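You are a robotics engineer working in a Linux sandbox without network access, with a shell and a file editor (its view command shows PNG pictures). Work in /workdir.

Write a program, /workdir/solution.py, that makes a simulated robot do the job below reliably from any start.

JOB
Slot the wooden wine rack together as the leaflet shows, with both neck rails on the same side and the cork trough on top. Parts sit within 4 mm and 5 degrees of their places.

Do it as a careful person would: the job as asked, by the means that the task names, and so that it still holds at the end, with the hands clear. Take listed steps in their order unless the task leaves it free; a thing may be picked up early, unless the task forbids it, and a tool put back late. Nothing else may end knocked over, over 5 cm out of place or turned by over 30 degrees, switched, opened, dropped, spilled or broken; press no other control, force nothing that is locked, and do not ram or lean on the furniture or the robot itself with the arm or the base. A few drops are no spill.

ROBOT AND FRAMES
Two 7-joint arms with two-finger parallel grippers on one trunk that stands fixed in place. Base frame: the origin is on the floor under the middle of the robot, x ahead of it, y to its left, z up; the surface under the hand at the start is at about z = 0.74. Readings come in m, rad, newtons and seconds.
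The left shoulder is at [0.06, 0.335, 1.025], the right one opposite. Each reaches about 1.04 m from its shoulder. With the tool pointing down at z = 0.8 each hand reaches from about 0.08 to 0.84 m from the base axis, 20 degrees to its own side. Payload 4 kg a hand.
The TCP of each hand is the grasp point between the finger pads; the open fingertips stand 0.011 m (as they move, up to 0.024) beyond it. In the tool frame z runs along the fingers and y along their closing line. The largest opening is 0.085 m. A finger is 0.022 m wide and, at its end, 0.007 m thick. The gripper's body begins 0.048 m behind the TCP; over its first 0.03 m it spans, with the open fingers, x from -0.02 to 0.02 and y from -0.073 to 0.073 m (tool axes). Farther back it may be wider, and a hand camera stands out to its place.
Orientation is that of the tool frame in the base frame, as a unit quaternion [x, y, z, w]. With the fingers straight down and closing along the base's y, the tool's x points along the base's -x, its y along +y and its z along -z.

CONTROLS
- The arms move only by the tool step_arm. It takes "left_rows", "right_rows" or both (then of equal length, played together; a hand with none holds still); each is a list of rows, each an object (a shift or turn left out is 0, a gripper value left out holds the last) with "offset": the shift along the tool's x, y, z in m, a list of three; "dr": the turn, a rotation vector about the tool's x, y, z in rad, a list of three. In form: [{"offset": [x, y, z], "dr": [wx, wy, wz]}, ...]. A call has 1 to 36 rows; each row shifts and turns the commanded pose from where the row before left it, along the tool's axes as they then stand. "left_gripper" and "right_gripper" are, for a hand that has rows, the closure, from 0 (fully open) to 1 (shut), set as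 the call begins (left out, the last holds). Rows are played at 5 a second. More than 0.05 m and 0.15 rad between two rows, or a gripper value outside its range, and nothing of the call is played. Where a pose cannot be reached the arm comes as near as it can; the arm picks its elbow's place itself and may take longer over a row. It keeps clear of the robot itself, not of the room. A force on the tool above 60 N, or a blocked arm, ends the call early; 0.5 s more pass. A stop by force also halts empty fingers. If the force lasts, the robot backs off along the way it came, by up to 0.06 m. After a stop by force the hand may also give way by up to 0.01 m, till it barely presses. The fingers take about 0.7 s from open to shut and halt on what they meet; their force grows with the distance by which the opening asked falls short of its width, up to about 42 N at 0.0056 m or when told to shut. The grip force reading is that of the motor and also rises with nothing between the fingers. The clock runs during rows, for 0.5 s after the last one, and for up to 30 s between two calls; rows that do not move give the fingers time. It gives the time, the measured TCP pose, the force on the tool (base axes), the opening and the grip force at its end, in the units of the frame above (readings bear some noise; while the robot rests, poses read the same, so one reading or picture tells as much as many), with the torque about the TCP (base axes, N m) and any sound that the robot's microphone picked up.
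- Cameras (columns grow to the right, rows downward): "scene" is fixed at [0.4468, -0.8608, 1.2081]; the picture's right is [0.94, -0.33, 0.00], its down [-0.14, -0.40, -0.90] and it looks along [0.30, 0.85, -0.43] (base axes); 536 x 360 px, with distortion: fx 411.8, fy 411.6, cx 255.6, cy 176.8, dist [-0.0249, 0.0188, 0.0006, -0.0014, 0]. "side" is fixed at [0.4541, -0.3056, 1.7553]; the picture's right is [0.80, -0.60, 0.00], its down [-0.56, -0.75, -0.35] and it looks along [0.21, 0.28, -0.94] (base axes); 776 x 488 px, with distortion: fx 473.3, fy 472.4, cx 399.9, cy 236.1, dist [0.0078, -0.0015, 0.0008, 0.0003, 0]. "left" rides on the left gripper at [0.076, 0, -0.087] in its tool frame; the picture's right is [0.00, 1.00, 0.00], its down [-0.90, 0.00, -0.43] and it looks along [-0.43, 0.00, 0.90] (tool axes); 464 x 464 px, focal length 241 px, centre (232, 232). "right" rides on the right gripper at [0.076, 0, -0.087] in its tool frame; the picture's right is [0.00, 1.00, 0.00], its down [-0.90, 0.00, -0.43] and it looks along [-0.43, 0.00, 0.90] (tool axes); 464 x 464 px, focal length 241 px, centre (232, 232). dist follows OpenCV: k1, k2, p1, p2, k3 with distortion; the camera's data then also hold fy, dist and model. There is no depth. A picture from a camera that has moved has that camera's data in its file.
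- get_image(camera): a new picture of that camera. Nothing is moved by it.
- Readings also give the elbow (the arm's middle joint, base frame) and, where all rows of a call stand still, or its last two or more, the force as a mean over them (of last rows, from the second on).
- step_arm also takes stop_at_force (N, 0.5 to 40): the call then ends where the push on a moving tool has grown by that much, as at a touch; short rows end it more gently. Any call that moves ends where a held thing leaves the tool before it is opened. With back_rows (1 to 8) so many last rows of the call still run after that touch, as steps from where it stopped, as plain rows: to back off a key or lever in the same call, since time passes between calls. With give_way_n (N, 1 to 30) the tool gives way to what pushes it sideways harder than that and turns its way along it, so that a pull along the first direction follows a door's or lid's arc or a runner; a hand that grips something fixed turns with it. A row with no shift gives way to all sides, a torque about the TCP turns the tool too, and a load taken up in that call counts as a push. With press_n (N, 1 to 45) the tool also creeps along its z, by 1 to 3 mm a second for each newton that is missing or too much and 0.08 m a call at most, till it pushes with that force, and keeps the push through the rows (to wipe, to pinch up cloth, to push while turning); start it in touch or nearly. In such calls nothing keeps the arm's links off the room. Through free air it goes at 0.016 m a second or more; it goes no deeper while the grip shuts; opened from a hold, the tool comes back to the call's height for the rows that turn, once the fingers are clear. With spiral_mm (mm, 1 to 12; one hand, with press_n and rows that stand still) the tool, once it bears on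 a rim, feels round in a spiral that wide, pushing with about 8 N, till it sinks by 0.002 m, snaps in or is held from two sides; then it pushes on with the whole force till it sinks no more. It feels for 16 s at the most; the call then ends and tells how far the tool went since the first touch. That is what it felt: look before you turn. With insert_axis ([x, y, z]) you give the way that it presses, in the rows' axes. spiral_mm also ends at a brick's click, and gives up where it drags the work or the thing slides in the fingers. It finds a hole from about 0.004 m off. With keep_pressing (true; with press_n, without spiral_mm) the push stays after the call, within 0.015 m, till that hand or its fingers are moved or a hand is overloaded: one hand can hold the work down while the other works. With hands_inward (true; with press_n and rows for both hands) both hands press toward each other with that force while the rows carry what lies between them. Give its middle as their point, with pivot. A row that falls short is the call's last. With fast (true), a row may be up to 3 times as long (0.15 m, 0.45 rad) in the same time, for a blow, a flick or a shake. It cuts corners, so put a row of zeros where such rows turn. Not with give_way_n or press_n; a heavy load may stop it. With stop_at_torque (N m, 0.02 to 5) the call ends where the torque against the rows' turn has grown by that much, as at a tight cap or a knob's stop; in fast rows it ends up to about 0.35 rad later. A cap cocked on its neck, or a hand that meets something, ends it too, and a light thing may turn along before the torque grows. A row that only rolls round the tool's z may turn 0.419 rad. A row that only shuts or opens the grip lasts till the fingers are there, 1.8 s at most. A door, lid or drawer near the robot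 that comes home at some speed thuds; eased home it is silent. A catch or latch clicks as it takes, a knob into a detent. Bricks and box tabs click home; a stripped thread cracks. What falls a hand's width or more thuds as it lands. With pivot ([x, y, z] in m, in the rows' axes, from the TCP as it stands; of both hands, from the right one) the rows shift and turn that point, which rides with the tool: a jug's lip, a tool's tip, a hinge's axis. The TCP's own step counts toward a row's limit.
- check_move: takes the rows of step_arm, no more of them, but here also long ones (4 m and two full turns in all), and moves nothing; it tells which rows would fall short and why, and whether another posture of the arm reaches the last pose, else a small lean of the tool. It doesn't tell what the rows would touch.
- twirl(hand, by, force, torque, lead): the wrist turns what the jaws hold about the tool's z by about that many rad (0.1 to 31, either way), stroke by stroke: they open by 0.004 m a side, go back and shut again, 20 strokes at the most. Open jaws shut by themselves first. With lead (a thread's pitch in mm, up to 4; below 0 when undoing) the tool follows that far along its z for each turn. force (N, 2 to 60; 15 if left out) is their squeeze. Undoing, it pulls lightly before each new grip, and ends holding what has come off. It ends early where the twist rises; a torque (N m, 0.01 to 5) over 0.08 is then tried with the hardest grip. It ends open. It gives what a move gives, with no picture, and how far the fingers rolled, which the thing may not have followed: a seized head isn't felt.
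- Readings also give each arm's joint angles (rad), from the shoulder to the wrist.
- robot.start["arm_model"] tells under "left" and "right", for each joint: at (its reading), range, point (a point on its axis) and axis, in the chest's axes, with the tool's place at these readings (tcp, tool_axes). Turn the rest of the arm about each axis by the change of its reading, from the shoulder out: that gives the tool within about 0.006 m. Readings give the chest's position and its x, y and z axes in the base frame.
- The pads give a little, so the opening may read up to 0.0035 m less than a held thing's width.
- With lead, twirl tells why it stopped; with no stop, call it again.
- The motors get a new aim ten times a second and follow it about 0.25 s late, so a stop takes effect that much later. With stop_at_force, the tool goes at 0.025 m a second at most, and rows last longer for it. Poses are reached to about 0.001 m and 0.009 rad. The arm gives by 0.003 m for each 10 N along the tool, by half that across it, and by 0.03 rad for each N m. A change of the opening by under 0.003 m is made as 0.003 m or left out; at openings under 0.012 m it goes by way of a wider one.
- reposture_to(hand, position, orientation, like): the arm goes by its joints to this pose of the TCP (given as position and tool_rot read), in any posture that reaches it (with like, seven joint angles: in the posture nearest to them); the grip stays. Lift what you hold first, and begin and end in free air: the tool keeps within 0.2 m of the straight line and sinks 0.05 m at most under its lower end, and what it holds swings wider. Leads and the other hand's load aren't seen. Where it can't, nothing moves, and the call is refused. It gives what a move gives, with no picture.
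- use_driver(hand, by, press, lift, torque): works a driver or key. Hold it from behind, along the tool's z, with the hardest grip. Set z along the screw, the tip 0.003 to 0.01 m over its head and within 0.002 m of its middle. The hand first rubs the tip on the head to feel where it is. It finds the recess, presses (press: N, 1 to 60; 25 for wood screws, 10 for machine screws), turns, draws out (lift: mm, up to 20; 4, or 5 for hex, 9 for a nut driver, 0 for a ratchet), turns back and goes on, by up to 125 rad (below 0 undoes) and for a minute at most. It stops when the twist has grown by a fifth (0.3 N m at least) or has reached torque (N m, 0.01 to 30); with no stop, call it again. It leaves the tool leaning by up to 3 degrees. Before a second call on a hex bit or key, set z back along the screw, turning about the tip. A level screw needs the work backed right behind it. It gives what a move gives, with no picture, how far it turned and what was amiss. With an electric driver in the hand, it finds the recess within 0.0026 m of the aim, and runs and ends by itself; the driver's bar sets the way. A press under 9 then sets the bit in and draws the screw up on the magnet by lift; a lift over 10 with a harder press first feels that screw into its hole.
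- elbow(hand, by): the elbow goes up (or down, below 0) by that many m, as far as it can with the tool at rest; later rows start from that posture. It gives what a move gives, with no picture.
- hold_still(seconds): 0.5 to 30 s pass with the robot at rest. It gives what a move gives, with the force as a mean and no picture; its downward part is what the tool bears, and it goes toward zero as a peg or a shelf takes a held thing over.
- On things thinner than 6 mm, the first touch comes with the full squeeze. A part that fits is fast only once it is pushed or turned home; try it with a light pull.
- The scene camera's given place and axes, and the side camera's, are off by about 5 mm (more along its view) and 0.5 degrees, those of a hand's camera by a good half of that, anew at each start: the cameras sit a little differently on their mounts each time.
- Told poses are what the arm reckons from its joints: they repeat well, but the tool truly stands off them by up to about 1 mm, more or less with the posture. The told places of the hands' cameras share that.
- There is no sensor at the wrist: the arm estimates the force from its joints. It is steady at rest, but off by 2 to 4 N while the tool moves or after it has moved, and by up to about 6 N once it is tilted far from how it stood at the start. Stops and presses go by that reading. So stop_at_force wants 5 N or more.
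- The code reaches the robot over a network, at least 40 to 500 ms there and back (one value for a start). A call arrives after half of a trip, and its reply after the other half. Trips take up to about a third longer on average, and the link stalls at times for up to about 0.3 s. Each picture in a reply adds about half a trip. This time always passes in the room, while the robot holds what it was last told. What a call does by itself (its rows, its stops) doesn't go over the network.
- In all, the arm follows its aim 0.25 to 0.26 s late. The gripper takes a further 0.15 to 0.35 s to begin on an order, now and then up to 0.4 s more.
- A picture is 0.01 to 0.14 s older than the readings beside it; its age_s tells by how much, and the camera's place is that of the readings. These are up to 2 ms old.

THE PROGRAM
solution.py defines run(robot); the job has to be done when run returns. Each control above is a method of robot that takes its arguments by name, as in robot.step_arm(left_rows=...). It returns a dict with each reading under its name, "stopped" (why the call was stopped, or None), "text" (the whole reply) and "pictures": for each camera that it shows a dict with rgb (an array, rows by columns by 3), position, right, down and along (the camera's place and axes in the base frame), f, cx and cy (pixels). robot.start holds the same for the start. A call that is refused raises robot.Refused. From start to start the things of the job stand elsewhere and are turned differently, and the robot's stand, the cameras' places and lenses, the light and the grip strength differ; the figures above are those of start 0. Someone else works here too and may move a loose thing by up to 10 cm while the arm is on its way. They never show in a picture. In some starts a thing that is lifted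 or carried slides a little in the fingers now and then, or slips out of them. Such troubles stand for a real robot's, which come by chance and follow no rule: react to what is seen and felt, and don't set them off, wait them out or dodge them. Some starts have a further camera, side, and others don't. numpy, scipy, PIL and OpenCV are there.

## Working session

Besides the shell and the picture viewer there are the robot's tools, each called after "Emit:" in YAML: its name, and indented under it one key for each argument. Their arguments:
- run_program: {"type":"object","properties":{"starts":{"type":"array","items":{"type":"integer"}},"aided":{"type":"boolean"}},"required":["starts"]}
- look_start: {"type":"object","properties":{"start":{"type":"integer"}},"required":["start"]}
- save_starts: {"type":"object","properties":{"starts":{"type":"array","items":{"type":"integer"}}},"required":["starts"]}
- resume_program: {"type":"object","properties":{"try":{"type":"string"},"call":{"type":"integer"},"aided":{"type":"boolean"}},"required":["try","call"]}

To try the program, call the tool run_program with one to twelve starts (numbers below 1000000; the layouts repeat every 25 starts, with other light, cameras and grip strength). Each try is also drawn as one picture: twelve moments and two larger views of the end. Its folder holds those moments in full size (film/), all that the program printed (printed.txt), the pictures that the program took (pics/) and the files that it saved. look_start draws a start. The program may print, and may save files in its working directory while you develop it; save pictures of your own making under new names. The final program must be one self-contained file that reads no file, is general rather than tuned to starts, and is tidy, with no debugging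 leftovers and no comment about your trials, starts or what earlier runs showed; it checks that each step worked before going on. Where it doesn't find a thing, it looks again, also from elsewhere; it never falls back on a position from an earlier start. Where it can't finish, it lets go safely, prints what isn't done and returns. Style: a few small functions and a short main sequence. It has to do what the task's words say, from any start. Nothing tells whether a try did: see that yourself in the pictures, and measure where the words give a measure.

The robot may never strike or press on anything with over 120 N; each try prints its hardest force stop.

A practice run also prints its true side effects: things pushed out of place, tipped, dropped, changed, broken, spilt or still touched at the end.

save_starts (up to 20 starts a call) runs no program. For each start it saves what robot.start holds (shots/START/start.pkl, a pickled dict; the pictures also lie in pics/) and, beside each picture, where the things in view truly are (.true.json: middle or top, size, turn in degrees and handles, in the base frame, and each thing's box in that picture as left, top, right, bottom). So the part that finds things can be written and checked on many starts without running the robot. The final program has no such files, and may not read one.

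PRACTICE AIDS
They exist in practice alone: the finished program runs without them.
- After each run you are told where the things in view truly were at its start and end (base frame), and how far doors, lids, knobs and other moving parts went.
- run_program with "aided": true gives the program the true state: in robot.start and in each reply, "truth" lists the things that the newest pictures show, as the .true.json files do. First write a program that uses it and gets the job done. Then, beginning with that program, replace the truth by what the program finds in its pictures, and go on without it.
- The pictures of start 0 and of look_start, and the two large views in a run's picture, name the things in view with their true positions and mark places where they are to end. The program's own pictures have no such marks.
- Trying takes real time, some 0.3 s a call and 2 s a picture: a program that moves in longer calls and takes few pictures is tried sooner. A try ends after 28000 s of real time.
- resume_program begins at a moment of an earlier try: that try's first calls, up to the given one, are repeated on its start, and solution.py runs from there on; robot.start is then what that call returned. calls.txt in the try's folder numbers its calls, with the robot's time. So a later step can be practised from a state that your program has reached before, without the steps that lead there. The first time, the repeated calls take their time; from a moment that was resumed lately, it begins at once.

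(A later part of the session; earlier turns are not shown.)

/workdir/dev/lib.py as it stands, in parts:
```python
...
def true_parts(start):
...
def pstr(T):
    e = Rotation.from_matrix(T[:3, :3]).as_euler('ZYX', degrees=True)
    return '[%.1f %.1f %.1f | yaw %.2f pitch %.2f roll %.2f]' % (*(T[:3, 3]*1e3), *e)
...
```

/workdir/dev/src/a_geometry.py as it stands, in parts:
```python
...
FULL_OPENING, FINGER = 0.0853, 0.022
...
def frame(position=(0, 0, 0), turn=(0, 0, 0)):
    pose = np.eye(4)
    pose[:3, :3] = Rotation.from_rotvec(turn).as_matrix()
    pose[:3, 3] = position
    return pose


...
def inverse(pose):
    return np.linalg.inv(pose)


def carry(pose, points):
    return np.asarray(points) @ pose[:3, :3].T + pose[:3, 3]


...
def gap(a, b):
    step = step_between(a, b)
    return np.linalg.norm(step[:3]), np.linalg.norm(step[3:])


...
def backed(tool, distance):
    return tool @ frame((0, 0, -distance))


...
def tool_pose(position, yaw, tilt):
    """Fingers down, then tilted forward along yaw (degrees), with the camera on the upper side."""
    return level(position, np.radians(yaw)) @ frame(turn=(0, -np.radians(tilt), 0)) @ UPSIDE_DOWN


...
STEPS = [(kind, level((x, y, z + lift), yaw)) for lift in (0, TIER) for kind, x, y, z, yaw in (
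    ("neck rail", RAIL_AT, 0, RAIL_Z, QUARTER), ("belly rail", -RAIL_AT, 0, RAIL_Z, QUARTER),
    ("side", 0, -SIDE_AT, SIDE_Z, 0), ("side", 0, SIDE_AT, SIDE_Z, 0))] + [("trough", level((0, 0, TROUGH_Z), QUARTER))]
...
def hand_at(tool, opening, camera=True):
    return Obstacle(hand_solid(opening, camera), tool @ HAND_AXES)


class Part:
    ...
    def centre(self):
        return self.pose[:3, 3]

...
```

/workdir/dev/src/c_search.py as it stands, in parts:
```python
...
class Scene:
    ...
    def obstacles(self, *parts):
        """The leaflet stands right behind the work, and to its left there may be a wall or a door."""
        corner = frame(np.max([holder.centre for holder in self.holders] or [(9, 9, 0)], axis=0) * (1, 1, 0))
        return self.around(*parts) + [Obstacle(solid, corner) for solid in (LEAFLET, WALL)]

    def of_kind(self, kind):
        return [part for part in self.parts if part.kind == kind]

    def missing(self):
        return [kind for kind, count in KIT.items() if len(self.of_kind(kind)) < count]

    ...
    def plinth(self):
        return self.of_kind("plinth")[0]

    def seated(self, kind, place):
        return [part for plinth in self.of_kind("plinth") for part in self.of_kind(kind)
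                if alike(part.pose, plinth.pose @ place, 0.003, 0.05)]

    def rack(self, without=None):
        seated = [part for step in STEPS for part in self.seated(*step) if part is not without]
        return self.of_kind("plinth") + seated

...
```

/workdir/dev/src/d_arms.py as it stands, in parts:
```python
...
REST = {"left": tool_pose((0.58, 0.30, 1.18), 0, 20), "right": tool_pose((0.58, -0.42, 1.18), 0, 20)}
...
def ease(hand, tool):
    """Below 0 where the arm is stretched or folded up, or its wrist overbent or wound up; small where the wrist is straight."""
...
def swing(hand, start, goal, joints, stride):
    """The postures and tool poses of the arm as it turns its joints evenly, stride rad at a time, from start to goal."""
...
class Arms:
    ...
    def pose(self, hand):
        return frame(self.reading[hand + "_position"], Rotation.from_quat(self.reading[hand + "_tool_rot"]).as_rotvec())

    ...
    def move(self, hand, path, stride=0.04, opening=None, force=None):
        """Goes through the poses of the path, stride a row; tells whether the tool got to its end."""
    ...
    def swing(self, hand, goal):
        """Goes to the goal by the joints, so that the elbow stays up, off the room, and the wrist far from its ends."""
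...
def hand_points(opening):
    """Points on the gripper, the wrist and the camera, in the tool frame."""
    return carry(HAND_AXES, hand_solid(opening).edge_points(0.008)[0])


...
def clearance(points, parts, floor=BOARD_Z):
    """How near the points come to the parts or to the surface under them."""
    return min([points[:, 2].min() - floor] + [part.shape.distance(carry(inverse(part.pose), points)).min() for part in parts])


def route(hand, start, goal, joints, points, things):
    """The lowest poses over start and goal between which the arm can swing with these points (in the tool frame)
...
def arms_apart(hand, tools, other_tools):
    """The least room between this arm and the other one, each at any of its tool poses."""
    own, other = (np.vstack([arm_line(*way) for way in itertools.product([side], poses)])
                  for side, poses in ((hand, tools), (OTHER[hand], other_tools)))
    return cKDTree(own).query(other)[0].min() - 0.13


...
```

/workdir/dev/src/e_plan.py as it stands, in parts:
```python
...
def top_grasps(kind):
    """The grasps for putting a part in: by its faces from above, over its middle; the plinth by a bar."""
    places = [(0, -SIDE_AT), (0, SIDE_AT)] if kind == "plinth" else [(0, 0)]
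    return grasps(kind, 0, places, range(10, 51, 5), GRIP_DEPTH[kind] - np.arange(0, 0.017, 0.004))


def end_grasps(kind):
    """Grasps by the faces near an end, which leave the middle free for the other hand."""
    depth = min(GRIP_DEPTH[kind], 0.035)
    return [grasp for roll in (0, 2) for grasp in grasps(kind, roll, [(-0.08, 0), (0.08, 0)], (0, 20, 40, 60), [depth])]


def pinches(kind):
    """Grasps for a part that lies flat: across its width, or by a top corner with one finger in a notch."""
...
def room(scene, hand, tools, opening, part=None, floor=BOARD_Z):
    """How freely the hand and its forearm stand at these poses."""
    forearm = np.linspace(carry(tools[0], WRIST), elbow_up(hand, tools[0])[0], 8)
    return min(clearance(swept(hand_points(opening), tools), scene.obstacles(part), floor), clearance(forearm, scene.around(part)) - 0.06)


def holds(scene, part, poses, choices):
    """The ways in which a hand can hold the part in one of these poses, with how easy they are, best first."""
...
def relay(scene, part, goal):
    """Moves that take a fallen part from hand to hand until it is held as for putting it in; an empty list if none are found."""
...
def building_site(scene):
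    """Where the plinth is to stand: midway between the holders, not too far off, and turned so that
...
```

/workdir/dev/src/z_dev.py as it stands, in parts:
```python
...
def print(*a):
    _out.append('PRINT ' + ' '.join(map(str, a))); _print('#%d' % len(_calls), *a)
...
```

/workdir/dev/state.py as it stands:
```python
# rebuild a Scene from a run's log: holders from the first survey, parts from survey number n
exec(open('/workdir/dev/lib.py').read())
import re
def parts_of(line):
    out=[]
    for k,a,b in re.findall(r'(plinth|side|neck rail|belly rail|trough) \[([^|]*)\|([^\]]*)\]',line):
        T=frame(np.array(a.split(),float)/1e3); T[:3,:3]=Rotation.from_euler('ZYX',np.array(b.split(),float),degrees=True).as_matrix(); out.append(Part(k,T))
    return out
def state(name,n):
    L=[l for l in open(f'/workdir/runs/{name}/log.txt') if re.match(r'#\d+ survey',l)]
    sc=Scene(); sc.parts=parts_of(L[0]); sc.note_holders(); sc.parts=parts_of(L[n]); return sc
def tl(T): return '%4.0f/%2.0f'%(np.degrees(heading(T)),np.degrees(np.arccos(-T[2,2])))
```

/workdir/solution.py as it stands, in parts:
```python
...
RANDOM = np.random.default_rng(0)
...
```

```bash
cd /workdir; cat dev/src/f_task.py dev/src/z_dev.py; cat dev/kinfall.py; cat dev/build.py
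```

```text
# ------------------------------------------------------------------ the job

class Setback(Exception):
    """A step that didn't work out."""


class Job:
    def __init__(self, robot):
        self.arms, self.scene = Arms(robot), Scene()
        self.move, self.origin, self.held = None, None, None

    # -------- moving and looking

    def travel(self, hand, goal, opening=None, load=None):
        """Up, across and down to the goal, high enough for the hand and its load to clear everything."""
        arms, other = self.arms, OTHER[hand]
        start, points = arms.aims[hand], hand_points(round(max(opening or 0, arms.opening(hand)), 3))
        if load:
            points = np.vstack([points, carry(self.held, load.shape.points[::3])])
        if np.any(np.greater(gap(start, goal), (0.003, 0.02))):
            other_idle = self.move is None or self.move.hand == hand
            if other_idle and goal is not REST[hand] and arms_apart(hand, arms.sweep(hand, goal), [arms.aims[other]]) < 0.02:
                LOG("make way")
                self.travel(other, REST[other])
            things = self.scene.obstacles(load) + [hand_at(arms.aims[other], round(arms.opening(other), 3))]
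            (up, over), nearest = route(hand, start, goal, arms.joints(hand), points, things)
            LOG("route", up=round(up[2, 3] - start[2, 3], 3), down=round(over[2, 3] - goal[2, 3], 3), nearest=round(nearest, 3))
            if nearest < 0:
                raise Setback(f"the {hand} hand has no clear way")
            stride = 0.03 if load else 0.04
            if not ((up is start or arms.move(hand, [up], stride)) and arms.swing(hand, over) and (over is goal or arms.move(hand, [goal], stride))):
                raise Setback(f"the {hand} hand didn't get there ({arms.reading['stopped'] or 'out of reach'})")
        if opening and abs(arms.opening(hand) - opening) > 0.003:
            arms.grip(hand, opening)

    def survey(self):
        """Looks for the missing parts: closely where they were last seen, then all over the table."""
        scene = self.scene
        for closely in True, True, False:
            views, plan = [], close_looks if closely and scene.holders and scene.rack() else overview
            for hand in HANDS:
                for tool in plan(scene, hand) + [REST[hand]]:
                    with suppress(Setback):
                        self.travel(hand, tool, FULL_OPENING)
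                    views.append(self.arms.look(hand))
                if not scene.holders:
                    locate_camera([view for view in views if view.mount is views[-1].mount], self.arms.pose(hand))
            scene.update(views, list(self.arms.mounts.values()))
            LOG("survey", scene.parts, views, scene.around(), missing=scene.missing())
            if scene.missing() in ([], ["trough"] * (len(scene.rack()) < len(STEPS))):
                break
        if not scene.rack() or len(scene.parts) < 6:
            raise Setback("the parts aren't found")
        if not scene.holders:
            scene.note_holders()

    def confirm(self, views, part, freedom):
        """Fits the part to new pictures, and tells whether they show it about where it was thought to be."""
        start, others, results = part.pose, self.scene.around(part), []
        for reaches in (3, 2.5), (10, 7, 4, 2.5):
            part.pose = start
            fit(views, [([part], freedom)], others, reaches)
            results.append((agreement(views, part, others)[0], part.pose))
            LOG("confirm", [part], views, others)
            if results[-1][0] > 0.8:
                break
        share, part.pose = max(results, key=lambda result: result[0])
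        return share > 0.6

    def measure(self):
        """Fits the held part and the rack to both cameras' pictures, for the part may have slid or turned between the pads."""
        arms, scene, (hand, part, _, _) = self.arms, self.scene, self.move
        if not self.holding(self.move):
            raise Setback(f"the {part.kind} slipped out")
        views, rack, others = [arms.look(hand), arms.look(OTHER[hand])], scene.rack(part), scene.around(part)
        closing = np.round(np.abs(self.held[1, :3]))
        freedom = np.r_[0.005 - 0.004 * closing, 0.01 + 0.09 * closing]
        part.pose = arms.pose(hand) @ self.held
        fit(views, [([part], freedom), (rack, RESTING)], others, (10, 6, 4, 2.5), [views[1].wobble])
        if agreement(views, part, others)[0] < 0.85:
            guesses = jiggled(np.tile(arms.pose(hand) @ self.held, (20000, 1, 1)), np.r_[0.015 * (1 - closing), 0.25 * closing])
            found = [part] + candidates(views, others, part.kind, guesses, freedom)
            part.pose = max(found, key=lambda other: evidence(views, Part(part.kind, other.pose), others)).pose
        LOG("measure", [part] + rack, views, others, held=step_between(self.held, inverse(arms.pose(hand)) @ part.pose))
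        if agreement(views, part, others)[0] < 0.55:
            raise Setback(f"the {part.kind} isn't seen in the hand")
        self.held = inverse(arms.pose(hand)) @ part.pose
        return views

    # -------- handling

    def holding(self, move):
        return abs(self.arms.opening(move.hand) - move.grasp.width) < 0.0045

    def close_on(self, move):
        """Goes gently to the grasp and shuts the fingers; tells whether they hold the part."""
        arms, tool = self.arms, move.part.pose @ move.grasp.pose
        arms.move(move.hand, [backed(tool, 0.045)], 0.02)
        arms.move(move.hand, [tool], 0.005, force=10)
        if gap(arms.pose(move.hand), tool)[0] < 0.004:
            arms.grip(move.hand, 0)
        return self.holding(move)

    def pick(self, move):
        arms, (hand, part, grasp, _) = self.arms, move
        self.travel(hand, backed(part.pose @ grasp.pose, 0.07), grasp.opening)
        if not self.confirm([arms.look(hand)], part, spread(0.003, 0.01)):
            self.scene.lose(part)
            raise Setback(f"the {part.kind} isn't where it was")
        taken = self.close_on(move)
        self.move, self.origin, self.held = move, part.pose, inverse(arms.pose(hand)) @ part.pose
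        if not taken:
            raise Setback(f"the fingers didn't get hold of the {part.kind}")

    def hand_over(self, taker):
        """Brings the held part to its goal in free air, where the other hand takes it."""
        arms, giver = self.arms, self.move
        self.travel(taker.hand, REST[taker.hand])
        self.travel(giver.hand, giver.goal @ inverse(self.held), load=giver.part)
        giver.part.pose = giver.goal
        self.travel(taker.hand, backed(giver.goal @ taker.grasp.pose, 0.1), min(taker.grasp.opening + 0.02, FULL_OPENING))
        for _ in range(2):
            self.measure()
            self.bring(giver.goal, [0], 0.01)
        giver.part.pose = arms.pose(giver.hand) @ self.held
        if not self.close_on(taker):
            self.open_and_leave(taker)
            raise Setback(f"the {taker.hand} hand didn't take the {taker.part.kind} over")
        self.release()
        self.move, self.held = taker, inverse(arms.pose(taker.hand)) @ taker.part.pose
        self.travel(giver.hand, REST[giver.hand])

    def bring(self, goal, heights, stride, force=None):
        """Moves the held part through these heights over its goal."""
        self.arms.move(self.move.hand, [raised(goal, height) @ inverse(self.held) for height in heights], stride, force=force)

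    def open_and_leave(self, move):
        self.arms.grip(move.hand, move.grasp.opening)
        self.arms.move(move.hand, [backed(self.arms.aims[move.hand], 0.07)], 0.02)

    def release(self):
        move, self.move = self.move, None
        move.part.pose = self.arms.pose(move.hand) @ self.held
        self.open_and_leave(move)

    def set_plinth(self):
        """Slides the plinth to its site and turns it there, unless parts already sit on it."""
        arms, plinth = self.arms, self.scene.plinth
        if np.cos(heading(plinth.pose) - RACK_YAW) < 0:
            plinth.pose = plinth.pose @ HALF_TURN
        target = building_site(self.scene)
        if len(self.scene.rack()) > 1 or alike(plinth.pose, target, 0.008, 0.08):
            return
        move = next(iter(direct_move(self.scene, plinth, target)), None)
        if not move:
            raise Setback("the plinth is out of reach")
        self.pick(move)
        slide = [plinth.pose, shifted(plinth.pose, target[:3, 3] - plinth.centre), move.goal]
        arms.move(move.hand, [raised(pose @ inverse(self.held), 0.004) for pose in poses_along(slide[0], slide, 0.03)[1:]], 0.012)
        self.bring(move.goal, [0], 0.002)
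        self.release()
        arms.move(move.hand, [raised(arms.aims[move.hand], 0.05)])
        plinth.pose = target
        if not self.confirm([arms.look(move.hand)], plinth, RESTING):
            self.scene.lose(plinth)
            raise Setback("the plinth isn't where it was put")

    def insert(self):
        """Takes the held part to the rack, watched by the other hand, lowers it into its notches and checks that it sits there."""
        arms, scene, (hand, part, grasp, goal) = self.arms, self.scene, self.move
        plinth, engaged = scene.plinth, TROUGH_DEPTH if part.kind == "trough" else 2 * SLOT_DEPTH
        place = inverse(plinth.pose) @ goal
        hover = raised(goal, engaged + 0.022) @ inverse(self.held)
        with suppress(Setback):
            self.travel(OTHER[hand], lookout(scene, OTHER[hand], goal, arms.sweep(hand, hover) + [goal @ grasp.pose]), FULL_OPENING)
        self.travel(hand, hover, load=part)
        for stroke in range(9):
            views, goal = self.measure(), plinth.pose @ place
            LOG("stroke", stroke=stroke, off=step_between(goal, part.pose), rack=[round(evidence(views, other, scene.around()), 1) for other in scene.rack(part)])
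            if max(evidence(views, other, scene.around()) for other in scene.rack(part)) < 2:
                raise Setback("the rack isn't where it was")
            if alike(goal, part.pose, 0.0025, 0.04):
                break
            if stroke % 2:
                self.bring(goal, [engaged + 0.001, -0.0005], 0.002, force=12)
            else:
                arms.move(hand, [raised(arms.aims[hand], max(goal[2, 3] + engaged + 0.018 - part.centre[2], 0))], 0.01)
                self.bring(goal, [engaged + 0.018, engaged + 0.004], 0.005)
        else:
            raise Setback(f"the {part.kind} doesn't go in")
        rack = scene.rack(part)
        self.release()
        views = [arms.look(hand), arms.look(OTHER[hand])]
        fit(views, [([part], NUDGED), (rack, RESTING)], scene.around(), (4, 3, 2.5), [views[1].wobble])
        LOG("seated", [part] + rack, views, scene.around(), off=step_between(plinth.pose @ place, part.pose))
        if part not in scene.rack() or agreement(views, part, scene.around())[0] < 0.55:
            raise Setback(f"the {part.kind} doesn't sit in its place")

    def add(self, kind, place):
        """Puts a part of this kind in its place: by one hand if one can be had so, else from hand to hand."""
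        scene = self.scene
        if kind == "trough":  # It stood half hidden behind the sides.
            for part in scene.of_kind(kind):
                scene.lose(part)
            self.survey()
        goal = scene.plinth.pose @ place
        spares = sorted((part for part in scene.of_kind(kind) if part not in scene.rack()), key=lambda part: gap(part.pose, goal)[0])
        in_the_way = [part for part in spares if clearance(part.points, [Part(kind, raised(goal, z)) for z in (0, 0.04)], 0) < 0.003]
        moves = next(filter(None, (plan(scene, part, goal) for plan in (direct_move, relay) for part in in_the_way or spares)), None)
        if not moves:
            raise Setback(f"no {kind} is in sight and in reach")
        LOG("plan", moves=[(move.hand, np.round(step_between(np.eye(4), move.grasp.pose), 3).tolist()) for move in moves])
        self.pick(moves[0])
        for move in moves[1:]:
            self.hand_over(move)
        self.insert()
        scene.setbacks = 0

    def let_go(self):
        """Sets down whatever is held, and takes both hands away."""
        arms = self.arms
        if self.move:
            hand, part, _, _ = self.move
            if self.holding(self.move):
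                with suppress(Setback):
                    self.travel(hand, parking(self.scene, self.move, arms.aims[hand], self.held, self.origin), load=part)
                lowest = carry(arms.pose(hand) @ self.held, part.shape.points)[:, 2].min()
                drop = min(lowest - TABLE_Z, carry(arms.pose(hand), WRIST)[2] - TABLE_Z - 0.1)
                arms.move(hand, [raised(arms.aims[hand], -drop)], 0.004, force=8)
            self.release()
            self.scene.lose(part)
        for hand in HANDS + HANDS[:1]:
            with suppress(Setback):
                self.travel(hand, REST[hand])


def run(robot):
    job = Job(robot)
    for _ in range(20):
        try:
            job.let_go()
            job.survey()
            job.set_plinth()
            for kind, place in STEPS:
                if not job.scene.seated(kind, place):
                    job.add(kind, place)
            break
        except (Setback, robot.Refused) as setback:
            print("Setback:", setback)
            job.scene.setbacks += 1
            if job.scene.setbacks > 6:
                break
    with suppress(robot.Refused):
        job.let_go()
    left = [kind for kind, place in STEPS if not job.scene.seated(kind, place)]
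    print("Not in place: " + ", ".join(left) if left else "The rack is together.")


# ---- dev only
import pickle, time, traceback
_calls, _out = [], []
def _p(T):
    e = Rotation.from_matrix(T[:3, :3]).as_euler('ZYX', degrees=True)
    return '[%.1f %.1f %.1f|%.1f %.1f %.1f]' % (*(T[:3, 3]*1e3), *e)
def LOG(tag, parts=(), views=(), others=(), **kw):
    s = '#%d %s' % (len(_calls), tag)
    for p in parts[:10 if tag == 'survey' else 2]:
        s += ' %s %s' % (p.kind, _p(p.pose))
        if len(views): s += ' ' + '/'.join('%.2f(%d)' % agreement(v, p, others) for v in ([[v] for v in views] if len(views) < 3 else [views]))
    for k, v in kw.items():
        s += ' %s=%s' % (k, np.round(v*1e3, 1).tolist() if isinstance(v, np.ndarray) else v)
    _out.append(s)
class _Spy:
    def __init__(self, robot): self._r = robot; self.start = robot.start; self.Refused = robot.Refused
    def __getattr__(self, name):
        def call(**kw):
            try: r = getattr(self._r, name)(**kw)
            except self._r.Refused as e:
                _calls.append((name, kw, {'refused': str(e)})); _out.append('REFUSED %s %s' % (name, e)); raise
            _calls.append((name, kw, {k: ({c: {a: b for a, b in p.items() if a != 'rgb'} for c, p in v.items()} if k == 'pictures' else v) for k, v in r.items()}))
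            if 'left_position' in r:
                h = 'left' if 'left_rows' in kw or kw.get('hand') == 'left' else 'right'
                T = frame(r[h+'_position'], Rotation.from_quat(r[h+'_tool_rot']).as_rotvec())
                extra = [l for l in r['text'].split('\n') if not l.startswith(('time', 'left_', 'right_', 'chest', 'left joints', 'right joints'))]
                _out.append('  %d t%.0f %s %s n%d %s F%s o%.1f g%.0f e%s %s' % (len(_calls), r['time'], name[:4], h[0], len(kw.get(h+'_rows', [])), _p(T), r[h+'_wrist_force'], r[h+'_opening']*1e3, r[h+'_finger_force'], np.round(r[h+'_elbow'], 2).tolist(), 'j'+str(np.round(r[h+'_joint angles'][4:], 1).tolist())+' '.join(extra)[:200]))
            return r
        return call
_run = run
def run(robot):
    t = time.time()
    try: _run(_Spy(robot))
    except Exception: _out.append(traceback.format_exc()); print(traceback.format_exc()[-600:])
    if type(robot).__name__ != 'Replay':
        open('log.txt', 'w').write('\n'.join(_out)+'\n')
        pickle.dump(({k: v for k, v in robot.start.items() if k != 'pictures'}, _calls), open('calls.pkl', 'wb'))
    print('real', round(time.time()-t), 'cpu', round(time.process_time()))
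_print = print
def print(*a):
    _out.append('PRINT ' + ' '.join(map(str, a))); _print('#%d' % len(_calls), *a)
_travel, _dice = Job.travel, []
def _travel_and_drop(self, hand, goal, opening=None, load=None):
    if not _dice: _dice.append(np.random.default_rng(int(abs(self.arms.robot.start['left_position'][0]*1e5+time.time())) % 10**6))
    if load and INJECT and len(_dice) < 5 and gap(self.origin, self.arms.pose(hand) @ self.held)[0] < 0.005 and self.move.grasp.width < 0.055 and _dice[0].random() < INJECT:
        _dice.append(1); h = _dice[0].uniform(0.06, 0.11)
        self.arms.move(hand, [shifted(self.arms.aims[hand], (0, _dice[0].normal(0, 0.004), h))], 0.03)
        self.arms.grip(hand, self.move.grasp.width + 0.02); self.arms.grip(hand, 0)
        raise Setback('injected drop of the %s from %.0f mm' % (load.kind, h*1e3))
    _travel(self, hand, goal, opening, load)
Job.travel = _travel_and_drop
INJECT = 0
# ideal fake robot, starting from recorded scenes with fallen parts: kinfall.py RUN:SURVEY ...
exec(open('/workdir/dev/kin.py').read().split("if __name__")[0])
import re
exec(open('/workdir/dev/state.py').read().split('import re')[1])
def LOG(tag,*a,**kw):
    if tag=='route': S['near']=min(S['near'],kw['nearest'])
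    if tag=='plan' and len(kw['moves'])>1: print('relay',[m[0][0] for m in kw['moves']],'%.0fs'%(time.time()-t),end=' ')
_put=Fake.put
def put(s,h,T,j=None): _put(s,h,T,j); S['x']=max(S.get('x',0),T[0,3])
Fake.put=put
for arg in sys.argv[1:]:
    name,n=arg.split(':'); ST=int(name.split('start')[1])%25; sc=state(name,int(n))
    def update(s,views,mounts):
        if not s.holders: s.parts,s.holders=sc.parts,sc.holders
        s.parts+=s.lost; s.lost=[]
    Scene.update=update
    if 'trough' in sc.missing(): sc.parts+=[p for p in true_parts(ST) if p.kind=='trough']
    S=dict(near=9,stretch=9,j=np.zeros(7),ey=0,rep=0); t=time.time(); f=Fake(ST); print(arg,[p.kind for p in sc.parts if not p.upright],sc.missing(),end=' '); run(f); S.pop('L',0)
    print('   calls',f.calls,' '.join('%s=%s'%(k,np.round(v,3 if np.ndim(v)==0 else 2).tolist()) for k,v in S.items()),'%.0fs'%(time.time()-t),flush=True)
import glob, sys, re
dev = len(sys.argv) > 1
s = ''.join(open(f).read() for f in sorted(glob.glob('/workdir/dev/src/[a-y]_*.py')))
if dev: s += open('/workdir/dev/src/z_dev.py').read() + 'INJECT = %s\n' % (sys.argv + ['0'])[2]
else: s = re.sub(r'(?m)^ *LOG\(.*\n', '', s)
open('/workdir/solution.py', 'w').write(s); compile(s, 'solution.py', 'exec'); print(len(s.split('\n')), 'lines')
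```

```bash
cd /workdir; python3 dev/build.py dev; cat dev/kin.py; (timeout 550 python3 dev/kinfall.py 011_start7:1 011_start7:3 013_start18:1 013_start18:2 > /tmp/kf1.txt 2>&1 &); timeout 550 python3 dev/kinfall.py 013_start18:4 013_start20:1 013_start20:7 015_start48:1 > /tmp/kf2.txt 2>&1; sleep 5; cat /tmp/kf1.txt /tmp/kf2.txt
```

```text
1363 lines
# whole program on an ideal fake robot with perfect vision: checks plans and routes
exec(open('/workdir/dev/lib.py').read())
import types
VERB=os.environ.get('V')
def LOG(tag,*a,**kw):
    if tag=='make way': S['mw']=S.get('mw',0)+1
    if tag=='route':
        S['near']=min(S['near'],kw['nearest']); 
        if VERB: print(tag,kw)
class Fake:
    class Refused(Exception): pass
    def __init__(s,st):
        s.start=pickle.load(open(f'/workdir/shots/{st}/start.pkl','rb')); s.r=dict(s.start); s.r['stopped']=None; s.calls=0
        s.T={h:tool_of(s.r,h) for h in HANDS}
    def put(s,h,T,j=None):
        s.T[h]=T; s.r=dict(s.r); s.r[h+'_position']=T[:3,3]; s.r[h+'_tool_rot']=Rotation.from_matrix(T[:3,:3]).as_quat()
        s.r[h+'_joint angles']=posture(h,T,np.array(s.r[h+'_joint angles'])) if j is None else j
        S['stretch']=min(S['stretch'],stretch_left(h,T)); S['j']=np.maximum(S['j'],np.abs(s.r[h+'_joint angles']))
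        S['arms']=min(S.get('arms',9),arms_apart(h,[T],[s.T[OTHER[h]]]))
        if h=='left': S['ey']=max(S['ey'],elbow_up(h,T)[0][1])
    def step_arm(s,**kw):
        s.calls+=1
        for h in HANDS:
            for row in kw.get(h+'_rows',[]):
                o,d=row.get('offset',(0,0,0)),row.get('dr',(0,0,0)); assert np.linalg.norm(o)<=0.05 and np.linalg.norm(d)<=0.15
                if row: s.put(h,s.T[h]@frame(o,d))
            if h+'_gripper' in kw: s.r=dict(s.r); s.r[h+'_opening']=max(FULL_OPENING*(1-kw[h+'_gripper']),0.012)
        return s.r
    def reposture_to(s,hand,position,orientation,like):
        s.calls+=1; S['rep']+=1
        if VERB: print('   rep',hand,np.round(position,2),np.round(like,1))
        s.put(hand,frame(position,Rotation.from_quat(orientation).as_rotvec()),np.array(like)); return s.r
def fit(*a,**k): pass
def locate_camera(*a): pass
def agreement(*a,**k): return 1,1000
Arms.look=lambda s,h: types.SimpleNamespace(wobble=None,mount=None)
Job.holding=lambda s,m: True
def update(s,views,mounts):
    if not s.holders: s.parts=true_parts(ST)
    s.parts+=s.lost; s.lost=[]
Scene.update=update
_lo=lookout
def lookout(sc,h,goal,busy):
    T=_lo(sc,h,goal,busy); S.setdefault('L',[]).append(np.linalg.norm(carry(T,CAMERA)-goal[:3,3])); return T
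if __name__=='__main__':
  for ST in map(int,sys.argv[1:]):
    S=dict(near=9,stretch=9,j=np.zeros(7),ey=0,rep=0); t=time.time(); f=Fake(ST); print(ST,end=' '); run(f)
    print('   calls',f.calls,' '.join('%s=%s'%(k,np.round(v,3 if np.ndim(v)==0 else 2).tolist()) for k,v in S.items() if k not in('j','ey','rep')),'%.0fs'%(time.time()-t),flush=True)
011_start7:1 ['belly rail'] [] relay ['l', 'r', 'l'] 41s The rack is together.
   calls 224 near=0.013 stretch=0.016 j=[1.22, 1.11, 0.0, 2.11, 1.44, 1.62, 2.43] ey=0.326 rep=111 arms=0.016 x=0.762 58s
011_start7:3 ['belly rail', 'neck rail'] [] relay ['l', 'r', 'l'] 9s relay ['l', 'r', 'l'] 18s The rack is together.
   calls 200 near=0.013 stretch=0.016 j=[1.09, 1.25, 0.0, 1.94, 1.22, 1.68, 2.37] ey=0.326 rep=108 arms=-0.01 x=0.764 38s
013_start18:4 ['side', 'side'] [] relay ['r', 'l', 'r'] 11s relay ['r', 'l', 'r'] 18s The rack is together.
   calls 188 near=0.019 stretch=0.026 j=[1.27, 0.97, 0.0, 2.11, 1.41, 1.67, 2.54] ey=0.331 rep=107 arms=-0.015 x=0.769 28s
013_start20:1 ['neck rail'] [] relay ['l', 'r', 'l'] 26s The rack is together.
   calls 242 near=0.011 stretch=0.01 j=[1.49, 1.19, 0.0, 2.19, 1.39, 1.71, 2.41] ey=0.357 rep=119 arms=-0.106 x=0.76 52s
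013_start20:7 ['side', 'side'] [] relay ['r', 'l', 'r'] 7s The rack is together.
   calls 135 near=0.019 stretch=0.024 j=[0.78, 1.03, 0.0, 2.01, 1.1, 1.79, 2.22] ey=0.35 rep=83 arms=0.015 x=0.748 30s
015_start48:1 ['neck rail'] [] relay ['l', 'r', 'l'] 39s The rack is together.
   calls 246 near=0.013 stretch=0.008 j=[1.37, 1.05, 0.0, 2.11, 1.45, 1.65, 2.29] ey=0.375 rep=113 arms=-0.013 x=0.767 62s
```

```bash
cd /workdir; sleep 20; cat /tmp/kf1.txt; pgrep -af kinfall; cat dev/state.py; cat dev/lib.py
```

```text
011_start7:1 ['belly rail'] [] relay ['l', 'r', 'l'] 41s The rack is together.
   calls 224 near=0.013 stretch=0.016 j=[1.22, 1.11, 0.0, 2.11, 1.44, 1.62, 2.43] ey=0.326 rep=111 arms=0.016 x=0.762 58s
011_start7:3 ['belly rail', 'neck rail'] [] relay ['l', 'r', 'l'] 9s relay ['l', 'r', 'l'] 18s The rack is together.
   calls 200 near=0.013 stretch=0.016 j=[1.09, 1.25, 0.0, 1.94, 1.22, 1.68, 2.37] ey=0.326 rep=108 arms=-0.01 x=0.764 38s
013_start18:1 ['neck rail'] [] Setback: no neck rail is in sight and in reach
Setback: no neck rail is in sight and in reach
Setback: no neck rail is in sight and in reach
Setback: no neck rail is in sight and in reach
relay ['l', 'r', 'l'] 287s The rack is together.
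   calls 244 near=0.013 stretch=0.017 j=[1.23, 1.1, 0.0, 2.02, 1.46, 1.66, 2.32] ey=0.346 rep=120 arms=-0.001 x=0.768 312s
7150 timeout 550 python3 dev/kinfall.py 011_start7:1 011_start7:3 013_start18:1 013_start18:2
# rebuild a Scene from a run's log: holders from the first survey, parts from survey number n
exec(open('/workdir/dev/lib.py').read())
import re
def parts_of(line):
    out=[]
    for k,a,b in re.findall(r'(plinth|side|neck rail|belly rail|trough) \[([^|]*)\|([^\]]*)\]',line):
        T=frame(np.array(a.split(),float)/1e3); T[:3,:3]=Rotation.from_euler('ZYX',np.array(b.split(),float),degrees=True).as_matrix(); out.append(Part(k,T))
    return out
def state(name,n):
    L=[l for l in open(f'/workdir/runs/{name}/log.txt') if re.match(r'#\d+ survey',l)]
    sc=Scene(); sc.parts=parts_of(L[0]); sc.note_holders(); sc.parts=parts_of(L[n]); return sc
def tl(T): return '%4.0f/%2.0f'%(np.degrees(heading(T)),np.degrees(np.arccos(-T[2,2])))
import glob, pickle, json, time, os, sys
for _f in sorted(glob.glob('/workdir/dev/src/[a-y]_*.py')):
    exec(compile(open(_f).read(), _f, 'exec'))
np.set_printoptions(precision=3, suppress=True, linewidth=170)
def tool_of(r, h):
    T = frame(r[h+'_position']); T[:3, :3] = Rotation.from_quat(r[h+'_tool_rot']).as_matrix(); return T
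def load_views(path):
    L = pickle.load(open(path, 'rb'))
    mounts = {h: Unknown(np.eye(4), spread(0.003, 0.006)) for h in HANDS}
    views = []
    for h, r, s in L:
        hands = [hand_at(tool_of(s, k), s[k+'_opening'], k != h) for k in HANDS]
        v = View(r['pictures'][h], mounts[h], hands); v.rgb = r['pictures'][h]['rgb']; v.hand = h; views.append(v)
    return views, mounts
def true_parts(start):
    th = {}
    for f in glob.glob(f'/workdir/shots/{start%25}/pics/*.true.json'):
        for t in json.load(open(f))['things']: th[(t['name'], tuple(t['centre']))] = t
    out = []
    for t in sorted(th.values(), key=lambda t: t['centre'][1]):
        k = {'rack plinth': 'plinth', 'rack side': 'side', 'cork trough': 'trough'}.get(t['name'], t['name'])
        if k in SHAPES: out.append(Part(k, level(t['centre'], np.radians(t['yaw']+(90 if k == 'plinth' else 0)))))
    return out
def draw(v, parts, s=2, hide=None):
    rgb = np.clip(np.sqrt(v.image)-40, 0, 255)
    im = cv2.resize((255*(rgb[:, :, ::-1]/255)**0.8).astype('u1'), None, fx=s, fy=s, interpolation=cv2.INTER_CUBIC)
    for p in parts:
        _, px, n = v.edges_of(p, list({*parts, *(hide or [])}))
        if not len(px): continue
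        o, st = v.steps_near(px, n, 2.5); ok = ((np.abs(o) < 1) & (st > np.maximum(.05, .4*st[:, :1]))).any(1)
        for q, k in zip(px, ok):
            cv2.circle(im, tuple(np.round(((q+0.5)*s-0.5)*16).astype(int).tolist()), 14, (0, 255, 0) if k else (0, 0, 255), -1, cv2.LINE_AA, 4)
    return im
def sheet(ims, cols, path='/tmp/a.png'):
    ims = list(ims)
    while len(ims) % cols: ims.append(ims[0]*0)
    cv2.imwrite(path, np.vstack([np.hstack(ims[i:i+cols]) for i in range(0, len(ims), cols)]))
def pstr(T):
    e = Rotation.from_matrix(T[:3, :3]).as_euler('ZYX', degrees=True)
    return '[%.1f %.1f %.1f | yaw %.2f pitch %.2f roll %.2f]' % (*(T[:3, 3]*1e3), *e)
def load_run(name):
    """start dict and calls of a run, with the pictures' rgb put back"""
    d = (glob.glob(f'/workdir/runs/{name}') or sorted(glob.glob(f'/workdir/runs/{name}*')))[0]
    start, calls = pickle.load(open(d+'/calls.pkl', 'rb'))
    files = [f for f in sorted(glob.glob(d+'/pics/*.png'), key=lambda f: int(os.path.basename(f).split('_')[0])) if not os.path.basename(f).startswith('000_')]
    shots = [(c, p) for n, kw, r in calls for c, p in r.get('pictures', {}).items()]
    files = files[len(files)-len(shots):]
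    for f, (c, p) in zip(files, shots):
        assert f.endswith(c+'.png'), (f, c)
        p['rgb'] = cv2.imread(f)[:, :, ::-1].copy(); p['file'] = f
    return start, calls
def run_views(name):
    start, calls = load_run(name); s = start; out = {}
    mounts = {h: Unknown(np.eye(4), spread(0.003, 0.006)) for h in HANDS}
    for i, (n, kw, r) in enumerate(calls):
        if 'left_position' in r: s = r
        for h, p in r.get('pictures', {}).items():
            if h in HANDS:
                v = View(p, mounts[h], [hand_at(tool_of(s, k), s[k+'_opening'], k != h) for k in HANDS])
                v.rgb, v.hand, v.reading = p['rgb'], h, s; out[i+1] = v
    return out, mounts
def true_board(start):
    r = min([p for p in true_parts(start) if p.kind == 'neck rail'], key=lambda p: p.centre[1])
    return Part('plinth', level((*carry(r.pose, (0.01, -0.175, 0))[:2], 0.7445), heading(r.pose)))
    for f in glob.glob(f'/workdir/shots/{start%25}/pics/*.true.json'):
        for t in json.load(open(f))['things']:
            if t['name'] == 'blue work board': return Part('board', level((*t['centre'][:2], 0.7445), np.radians(t['yaw']+90)))
def surveyed(st):
    views,mounts=load_views(glob.glob(f'/workdir/runs/00[45]_start{st}/log.pkl')[0]); parts=true_parts(st)
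    fit(views,[([p],ANY_WAY if p.kind=='trough' else [0.003, 0.003, 0.001, 0.003, 0.003, 0.02]) for p in parts],reaches=(8,6,4,2.5),cameras=[v.wobble for v in views]+list(mounts.values()))
    return views,mounts,parts
def crop(v, parts, at, half=70, s=4, hide=None):
    c=np.clip(v.project(np.array([at]))[0],half,464-half).astype(int)
    return draw(v,parts,s,hide)[(c[1]-half)*s:(c[1]+half)*s,(c[0]-half)*s:(c[0]+half)*s]
```

```bash
cd /workdir; cat > /tmp/rel.py <<'EOF'
exec(open('/workdir/dev/state.py').read())
import collections
for arg in sys.argv[1:]:
    name,n=arg.split(':'); sc=state(name,int(n))
    if len(sc.rack())==1: sc.plinth.pose=building_site(sc)
    for part in [p for p in sc.parts if not p.upright and p.kind!='trough']:
        kind,place=[s for s in STEPS if s[0]==part.kind and not sc.seated(*s)][0]
        goal=sc.plinth.pose@place
        print(arg,part.kind,pstr(part.pose),'plinth',pstr(sc.plinth.pose))
        middles = end_grasps(part.kind)
        starts = holds(sc, part, [part.pose], top_grasps(part.kind)[::5] + middles + pinches(part.kind))
        for s,m in starts[:8]: print('   ',m.hand,'%.3f'%s,'w%.3f'%m.grasp.width,np.round(m.grasp.pose[:3,3],3),tl(part.pose@m.grasp.pose))
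        print('   n',len(starts))
EOF
python3 /tmp/rel.py 013_start18:1 011_start7:1 013_start20:1 015_start48:1; cat /tmp/kf1.txt | tail -3
```

```text
013_start18:1 neck rail [841.1 104.4 757.9 | yaw 2.00 pitch 5.20 roll 87.10] plinth [680.0 -75.8 765.6 | yaw 60.00 pitch 0.00 roll 0.00]
    right -0.075 w0.013 [-0.113  0.012  0.044]   84/57
    right -0.081 w0.013 [-0.113  0.017  0.041]   84/57
   n 2
011_start7:1 belly rail [680.8 174.5 769.1 | yaw 0.10 pitch -0.00 roll -89.60] plinth [674.1 -143.1 766.6 | yaw 59.90 pitch -0.10 roll 0.10]
   n 0
013_start20:1 neck rail [674.2 156.9 767.5 | yaw 177.90 pitch 0.10 roll 90.30] plinth [662.8 -39.0 766.6 | yaw 60.00 pitch 0.00 roll 0.00]
   n 0
015_start48:1 neck rail [687.1 223.6 766.8 | yaw 1.00 pitch 0.10 roll -89.70] plinth [678.2 28.1 763.9 | yaw 60.00 pitch 0.00 roll 0.00]
   n 0
Setback: no neck rail is in sight and in reach
relay ['l', 'r', 'l'] 287s The rack is together.
   calls 244 near=0.013 stretch=0.017 j=[1.23, 1.1, 0.0, 2.02, 1.46, 1.66, 2.32] ey=0.346 rep=120 arms=-0.001 x=0.768 312s
```

```bash
cd /workdir; pkill -f kinfall; mkdir -p dev/relays; cat > dev/mkrelay.py <<'EOF'
# scenes in which a fallen part is the last of its kind: the other standing parts are put in the rack first
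exec(open('/workdir/dev/state.py').read())
def cases(arg):
    name,n=arg.split(':'); sc=state(name,int(n)); ST=int(name.split('start')[1])%25
    if 'trough' in sc.missing(): sc.parts+=[p for p in true_parts(ST) if p.kind=='trough']
    if len(sc.rack())==1: sc.plinth.pose=building_site(sc)
    for kind,place in STEPS:
        if sc.seated(kind,place): continue
        goal=sc.plinth.pose@place
        spares=sorted((p for p in sc.of_kind(kind) if p not in sc.rack()),key=lambda p:(not p.upright,gap(p.pose,goal)[0]))
        part=spares[0]
        if not part.upright and kind!='trough': yield sc,part,goal
        part.pose=goal
ALL='011_start7:1 011_start7:3 013_start18:1 013_start18:2 013_start18:4 013_start20:1 013_start20:7 015_start48:1'.split()
if __name__=='__main__':
  for arg in sys.argv[1:] or ALL:
    for sc,part,goal in cases(arg):
        print(arg,part.kind,pstr(part.pose),'plinth',pstr(sc.plinth.pose)[:20],len(sc.rack()))
        middles = end_grasps(part.kind)
        starts = holds(sc, part, [part.pose], top_grasps(part.kind)[::5] + middles + pinches(part.kind))
        for s,m in starts[:3]: print('   ',m.hand,'%.3f'%s,'w%.3f'%m.grasp.width,np.round(m.grasp.pose[:3,3],3),tl(part.pose@m.grasp.pose))
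        print('   n',len(starts))
EOF
python3 dev/mkrelay.py
```

```text
011_start7:1 belly rail [680.8 174.5 769.1 | yaw 0.10 pitch -0.00 roll -89.60] plinth [674.1 -143.1 766.6  6
    left 0.045 w0.060 [ 0.006 -0.017  0.   ]   -0/15
    left 0.043 w0.060 [ 0.086 -0.01   0.   ]   -0/15
    left 0.041 w0.060 [ 0.011 -0.015  0.   ]    0/ 0
   n 24
011_start7:3 neck rail [678.7 66.0 768.7 | yaw 0.30 pitch 0.00 roll 90.50] plinth [673.9 -143.0 767.0  5
    left 0.043 w0.060 [-0.074  0.01  -0.   ]    0/15
    left 0.041 w0.060 [ 0.086  0.01  -0.   ]    0/15
    left 0.041 w0.060 [0.08  0.011 0.   ]    0/30
   n 25
011_start7:3 belly rail [680.9 174.3 769.1 | yaw 0.30 pitch 0.00 roll -89.10] plinth [673.9 -143.0 767.0  6
    left 0.045 w0.060 [ 0.006 -0.017  0.   ]    0/15
    left 0.043 w0.060 [ 0.086 -0.01   0.   ]    0/15
    left 0.041 w0.060 [ 0.011 -0.015  0.   ]    0/ 1
   n 24
013_start18:1 neck rail [841.1 104.4 757.9 | yaw 2.00 pitch 5.20 roll 87.10] plinth [680.0 -75.8 765.6 | 5
    left 0.048 w0.060 [-0.08   0.011  0.   ]    4/25
    left 0.042 w0.060 [-0.08   0.018  0.   ]    4/25
    left 0.031 w0.060 [-0.074  0.01  -0.   ]    3/10
   n 4
013_start18:2 neck rail [841.6 105.3 758.3 | yaw 2.00 pitch 5.30 roll 87.90] plinth [681.0 -74.1 766.1 | 5
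    left 0.048 w0.060 [-0.08   0.011  0.   ]    3/25
    left 0.042 w0.060 [-0.08   0.018  0.   ]    3/25
    left 0.028 w0.060 [-0.074  0.01  -0.   ]    3/10
   n 4
013_start18:2 side [687.5 -269.0 812.9 | yaw 0.10 pitch 0.00 roll 23.90] plinth [681.0 -74.1 766.1 | 7
    right 0.008 w0.079 [-0.065  0.007  0.066]  -90/36
    right 0.002 w0.079 [-0.065  0.013  0.065]  -90/36
    right -0.004 w0.079 [-0.065  0.006  0.065]  -90/ 6
   n 6
013_start18:2 side [687.0 -298.7 805.6 | yaw 0.20 pitch 0.10 roll -175.60] plinth [681.0 -74.1 766.1 | 8
    right 0.045 w0.012 [ 0.082  0.    -0.048]   -1/20
    right 0.039 w0.012 [-0.069  0.    -0.045]    0/ 4
    right 0.035 w0.012 [-0.078  0.    -0.048]   -1/20
   n 6
013_start18:4 side [688.6 -269.7 810.5 | yaw -0.60 pitch -2.20 roll 25.30] plinth [677.4 -77.6 765.2 | 7
    right 0.002 w0.079 [-0.065  0.013  0.065]  -92/35
    right -0.002 w0.079 [-0.065  0.007  0.066]  -92/35
    right -0.004 w0.079 [-0.065  0.012  0.062]  -91/ 5
   n 6
013_start18:4 side [684.7 -301.4 808.1 | yaw 0.80 pitch 2.80 roll -173.90] plinth [677.4 -77.6 765.2 | 8
    right 0.045 w0.012 [ 0.082  0.    -0.048]   -1/18
    right 0.043 w0.012 [-0.078  0.    -0.048]   -1/18
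    right 0.039 w0.012 [-0.069  0.    -0.045]    1/ 7
   n 7
013_start20:1 neck rail [674.2 156.9 767.5 | yaw 177.90 pitch 0.10 roll 90.30] plinth [662.8 -39.0 766.6 | 5
    left 0.043 w0.060 [-0.086  0.01   0.   ]   -2/15
    left 0.041 w0.060 [-0.011  0.015  0.   ]   -2/ 0
    left 0.039 w0.060 [-0.006  0.017  0.   ]   -2/15
   n 16
013_start20:7 side [654.8 -330.2 813.6 | yaw -2.30 pitch -0.20 roll 25.20] plinth [664.2 -39.7 766.2 | 7
    right 0.008 w0.079 [-0.065  0.007  0.066]  -92/35
    right 0.002 w0.079 [-0.065  0.013  0.065]  -92/35
    right -0.007 w0.079 [-0.065  0.007  0.066]   88/35
   n 16
013_start20:7 side [654.2 -360.1 806.6 | yaw 177.80 pitch 0.10 roll -5.60] plinth [664.2 -39.7 766.2 | 8
    right 0.052 w0.012 [-0.004 -0.     0.035]   -4/16
    right 0.050 w0.012 [-0.007 -0.     0.034]   -3/12
    right 0.048 w0.012 [-0.002 -0.     0.035]   -4/21
   n 37
015_start48:1 neck rail [687.1 223.6 766.8 | yaw 1.00 pitch 0.10 roll -89.70] plinth [678.2 28.1 763.9 |  5
    left 0.043 w0.060 [ 0.086 -0.01   0.   ]    1/15
    left 0.042 w0.060 [ 0.006 -0.017  0.   ]    1/15
    left 0.041 w0.060 [ 0.011 -0.015  0.   ]    1/ 0
   n 16
```

```bash
cd /workdir; cat > /tmp/rel.py <<'EOF'
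exec(open('/workdir/dev/mkrelay.py').read().split("if __name__")[0])
import collections
C=collections.Counter()
def meeting(scene, giver, start, taker):
    def way_free(move, other):
        beside = [Part(part.kind, pose), hand_at(pose @ other.grasp.pose, other.grasp.opening)]
        ready = backed(pose @ move.grasp.pose, 0.1)
        w='g' if move is giver else 't'
        if not room(scene, move.hand, [pose @ move.grasp.pose, ready], FULL_OPENING, part) > 0.02: C[w+'room']+=1; return
        if not arms_apart(move.hand, [pose @ move.grasp.pose], [REST[other.hand]]) > 0.02: C[w+'rest']+=1; return
        if not route(move.hand, REST[move.hand], ready, 0, hand_points(FULL_OPENING)[::3], scene.obstacles(part) + beside)[1] > 0.018: C[w+'route']+=1; return
        return True
    def detour(hand, *ends):
        places = swing(hand, *ends, 0, 0.3)[1][:, :3, 3]
        return np.linalg.norm(np.diff(places, axis=0), axis=1).sum() - np.linalg.norm(places[-1] - places[0])
    C['meet']+=1
    part, options = giver.part, []
    side = np.sign(part.centre[1] - scene.plinth.centre[1])
    loaded = np.vstack([hand_points(giver.grasp.width), carry(inverse(giver.grasp.pose), part.shape.points)])[::3]
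    for _ in range(1000):
        tool = frame(turn=(*RANDOM.uniform(-1.2, 1.2, 2), 0)) @ tool_pose((0, 0, 0), RANDOM.uniform(-130, 130), 0)
        pose = tool @ inverse(giver.grasp.pose)
        pose[:3, 3] = scene.plinth.centre + RANDOM.uniform((-0.08, 0.1, 0.15), (0.02, 0.25, 0.4)) * (1, side, 1)
        score = min(ease(move.hand, backed(pose @ move.grasp.pose, back)) for move in (giver, taker) for back in (0, 0.1))
        if score > 0.012:
            C['easy']+=1
            wide = (detour(giver.hand, start @ giver.grasp.pose, pose @ giver.grasp.pose)
                    + detour(taker.hand, REST[taker.hand], pose @ taker.grasp.pose))
            options += [(min(score, 0.04) - 0.05 * wide - 0.05 * pose[2, 3], pose)] * bool(wide < 0.45)
    C['opts']+=len(options)
    for _, pose in sorted(options, key=lambda option: -option[0])[:20]:
        if not clearance(carry(pose, part.shape.points), scene.obstacles(part)) > 0.04: C['part']+=1; continue
        if not (way_free(giver, taker) and way_free(taker, giver)): continue
        if not route(giver.hand, start @ giver.grasp.pose, pose @ giver.grasp.pose, 0, loaded, scene.obstacles(part))[1] > 0.018: C['load']+=1; continue
        C['ok']+=1
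        return pose
for arg in sys.argv[1:] or ALL:
    for sc,part,goal in cases(arg):
        C.clear(); t=time.time(); m=relay(sc,part,goal)
        print(arg,part.kind,[x.hand[0] for x in m],'%.0fs'%(time.time()-t),dict(C),flush=True)
        for a,b in zip(m,m[1:]): print('    ',pstr(a.goal)[:22],tl(a.goal@a.grasp.pose),tl(a.goal@b.grasp.pose),'apart %.3f'%arms_apart(a.hand,[a.goal@a.grasp.pose],[backed(a.goal@b.grasp.pose,k) for k in (0,.1)]))
EOF
(python3 /tmp/rel.py 011_start7:1 011_start7:3 013_start18:4 013_start20:7 > /tmp/r1.txt 2>&1 &); python3 /tmp/rel.py 013_start18:1 013_start20:1 015_start48:1; cat /tmp/r1.txt
```

```text
013_start18:1 neck rail [] 56s {'meet': 79, 'opts': 53, 'easy': 54, 'groom': 28, 'ok': 1, 'load': 5, 'part': 14, 'troute': 2}
013_start20:1 neck rail ['r', 'l'] 57s {'meet': 77, 'easy': 413, 'opts': 407, 'part': 18, 'groom': 32, 'ok': 29, 'troom': 5}
     [634.4 187.8 1121.9 |    -3/60   32/29 apart -0.026
015_start48:1 neck rail ['l', 'r', 'l'] 5s {'meet': 2, 'easy': 10, 'opts': 7, 'ok': 2, 'troom': 3}
     [627.9 250.5 981.4 | y  -12/65   66/84 apart -0.080
     [685.2 129.2 980.9 | y  128/54 -101/48 apart 0.010
011_start7:1 belly rail ['l', 'r', 'l'] 23s {'meet': 30, 'easy': 171, 'opts': 171, 'part': 17, 'ok': 12, 'groom': 11, 'troom': 1}
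     [666.1 45.8 1120.5 | y -123/34    5/66 apart 0.047
     [608.0 75.9 1094.5 | y  112/55  -97/38 apart 0.011
011_start7:3 neck rail ['l', 'r', 'l'] 3s {'meet': 2, 'easy': 29, 'opts': 29, 'part': 5, 'ok': 2}
     [685.1 15.9 960.7 | ya   59/28    1/59 apart 0.077
     [594.1 42.4 1000.1 | y  125/54  -88/41 apart 0.010
011_start7:3 belly rail ['l', 'r', 'l'] 13s {'meet': 16, 'easy': 97, 'opts': 96, 'groom': 11, 'troom': 2, 'ok': 9, 'part': 5}
     [638.3 104.2 978.2 | y -114/37   16/55 apart -0.010
     [611.0 28.4 1033.4 | y  117/53 -109/48 apart 0.010
013_start18:4 side ['r', 'l', 'r'] 6s {'meet': 7, 'opts': 20, 'easy': 23, 'ok': 2, 'part': 1}
     [649.8 -289.4 1068.4 |   35/55  -40/54 apart 0.062
     [609.6 -188.3 1072.2 | -120/52  121/60 apart 0.020
013_start18:4 side ['r', 'l', 'r'] 18s {'meet': 19, 'easy': 110, 'opts': 106, 'part': 40, 'ok': 8}
     [625.9 -300.2 1097.5 |  -62/68   33/62 apart 0.009
     [620.3 -270.2 1106.1 | -128/66   88/33 apart 0.015
013_start20:7 side ['r', 'l', 'r'] 31s {'meet': 43, 'easy': 24, 'opts': 24, 'part': 4, 'ok': 8}
     [671.2 -260.8 1126.5 |   99/71  -17/79 apart 0.040
     [634.7 -268.2 1088.4 |   23/69  -32/83 apart 0.018
013_start20:7 side ['r', 'l', 'r'] 9s {'meet': 10, 'opts': 41, 'easy': 45, 'part': 7, 'ok': 2}
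     [627.3 -251.1 1015.5 |  -71/39  -94/36 apart -0.013
     [677.6 -225.4 1153.7 | -112/57  138/65 apart 0.003
```

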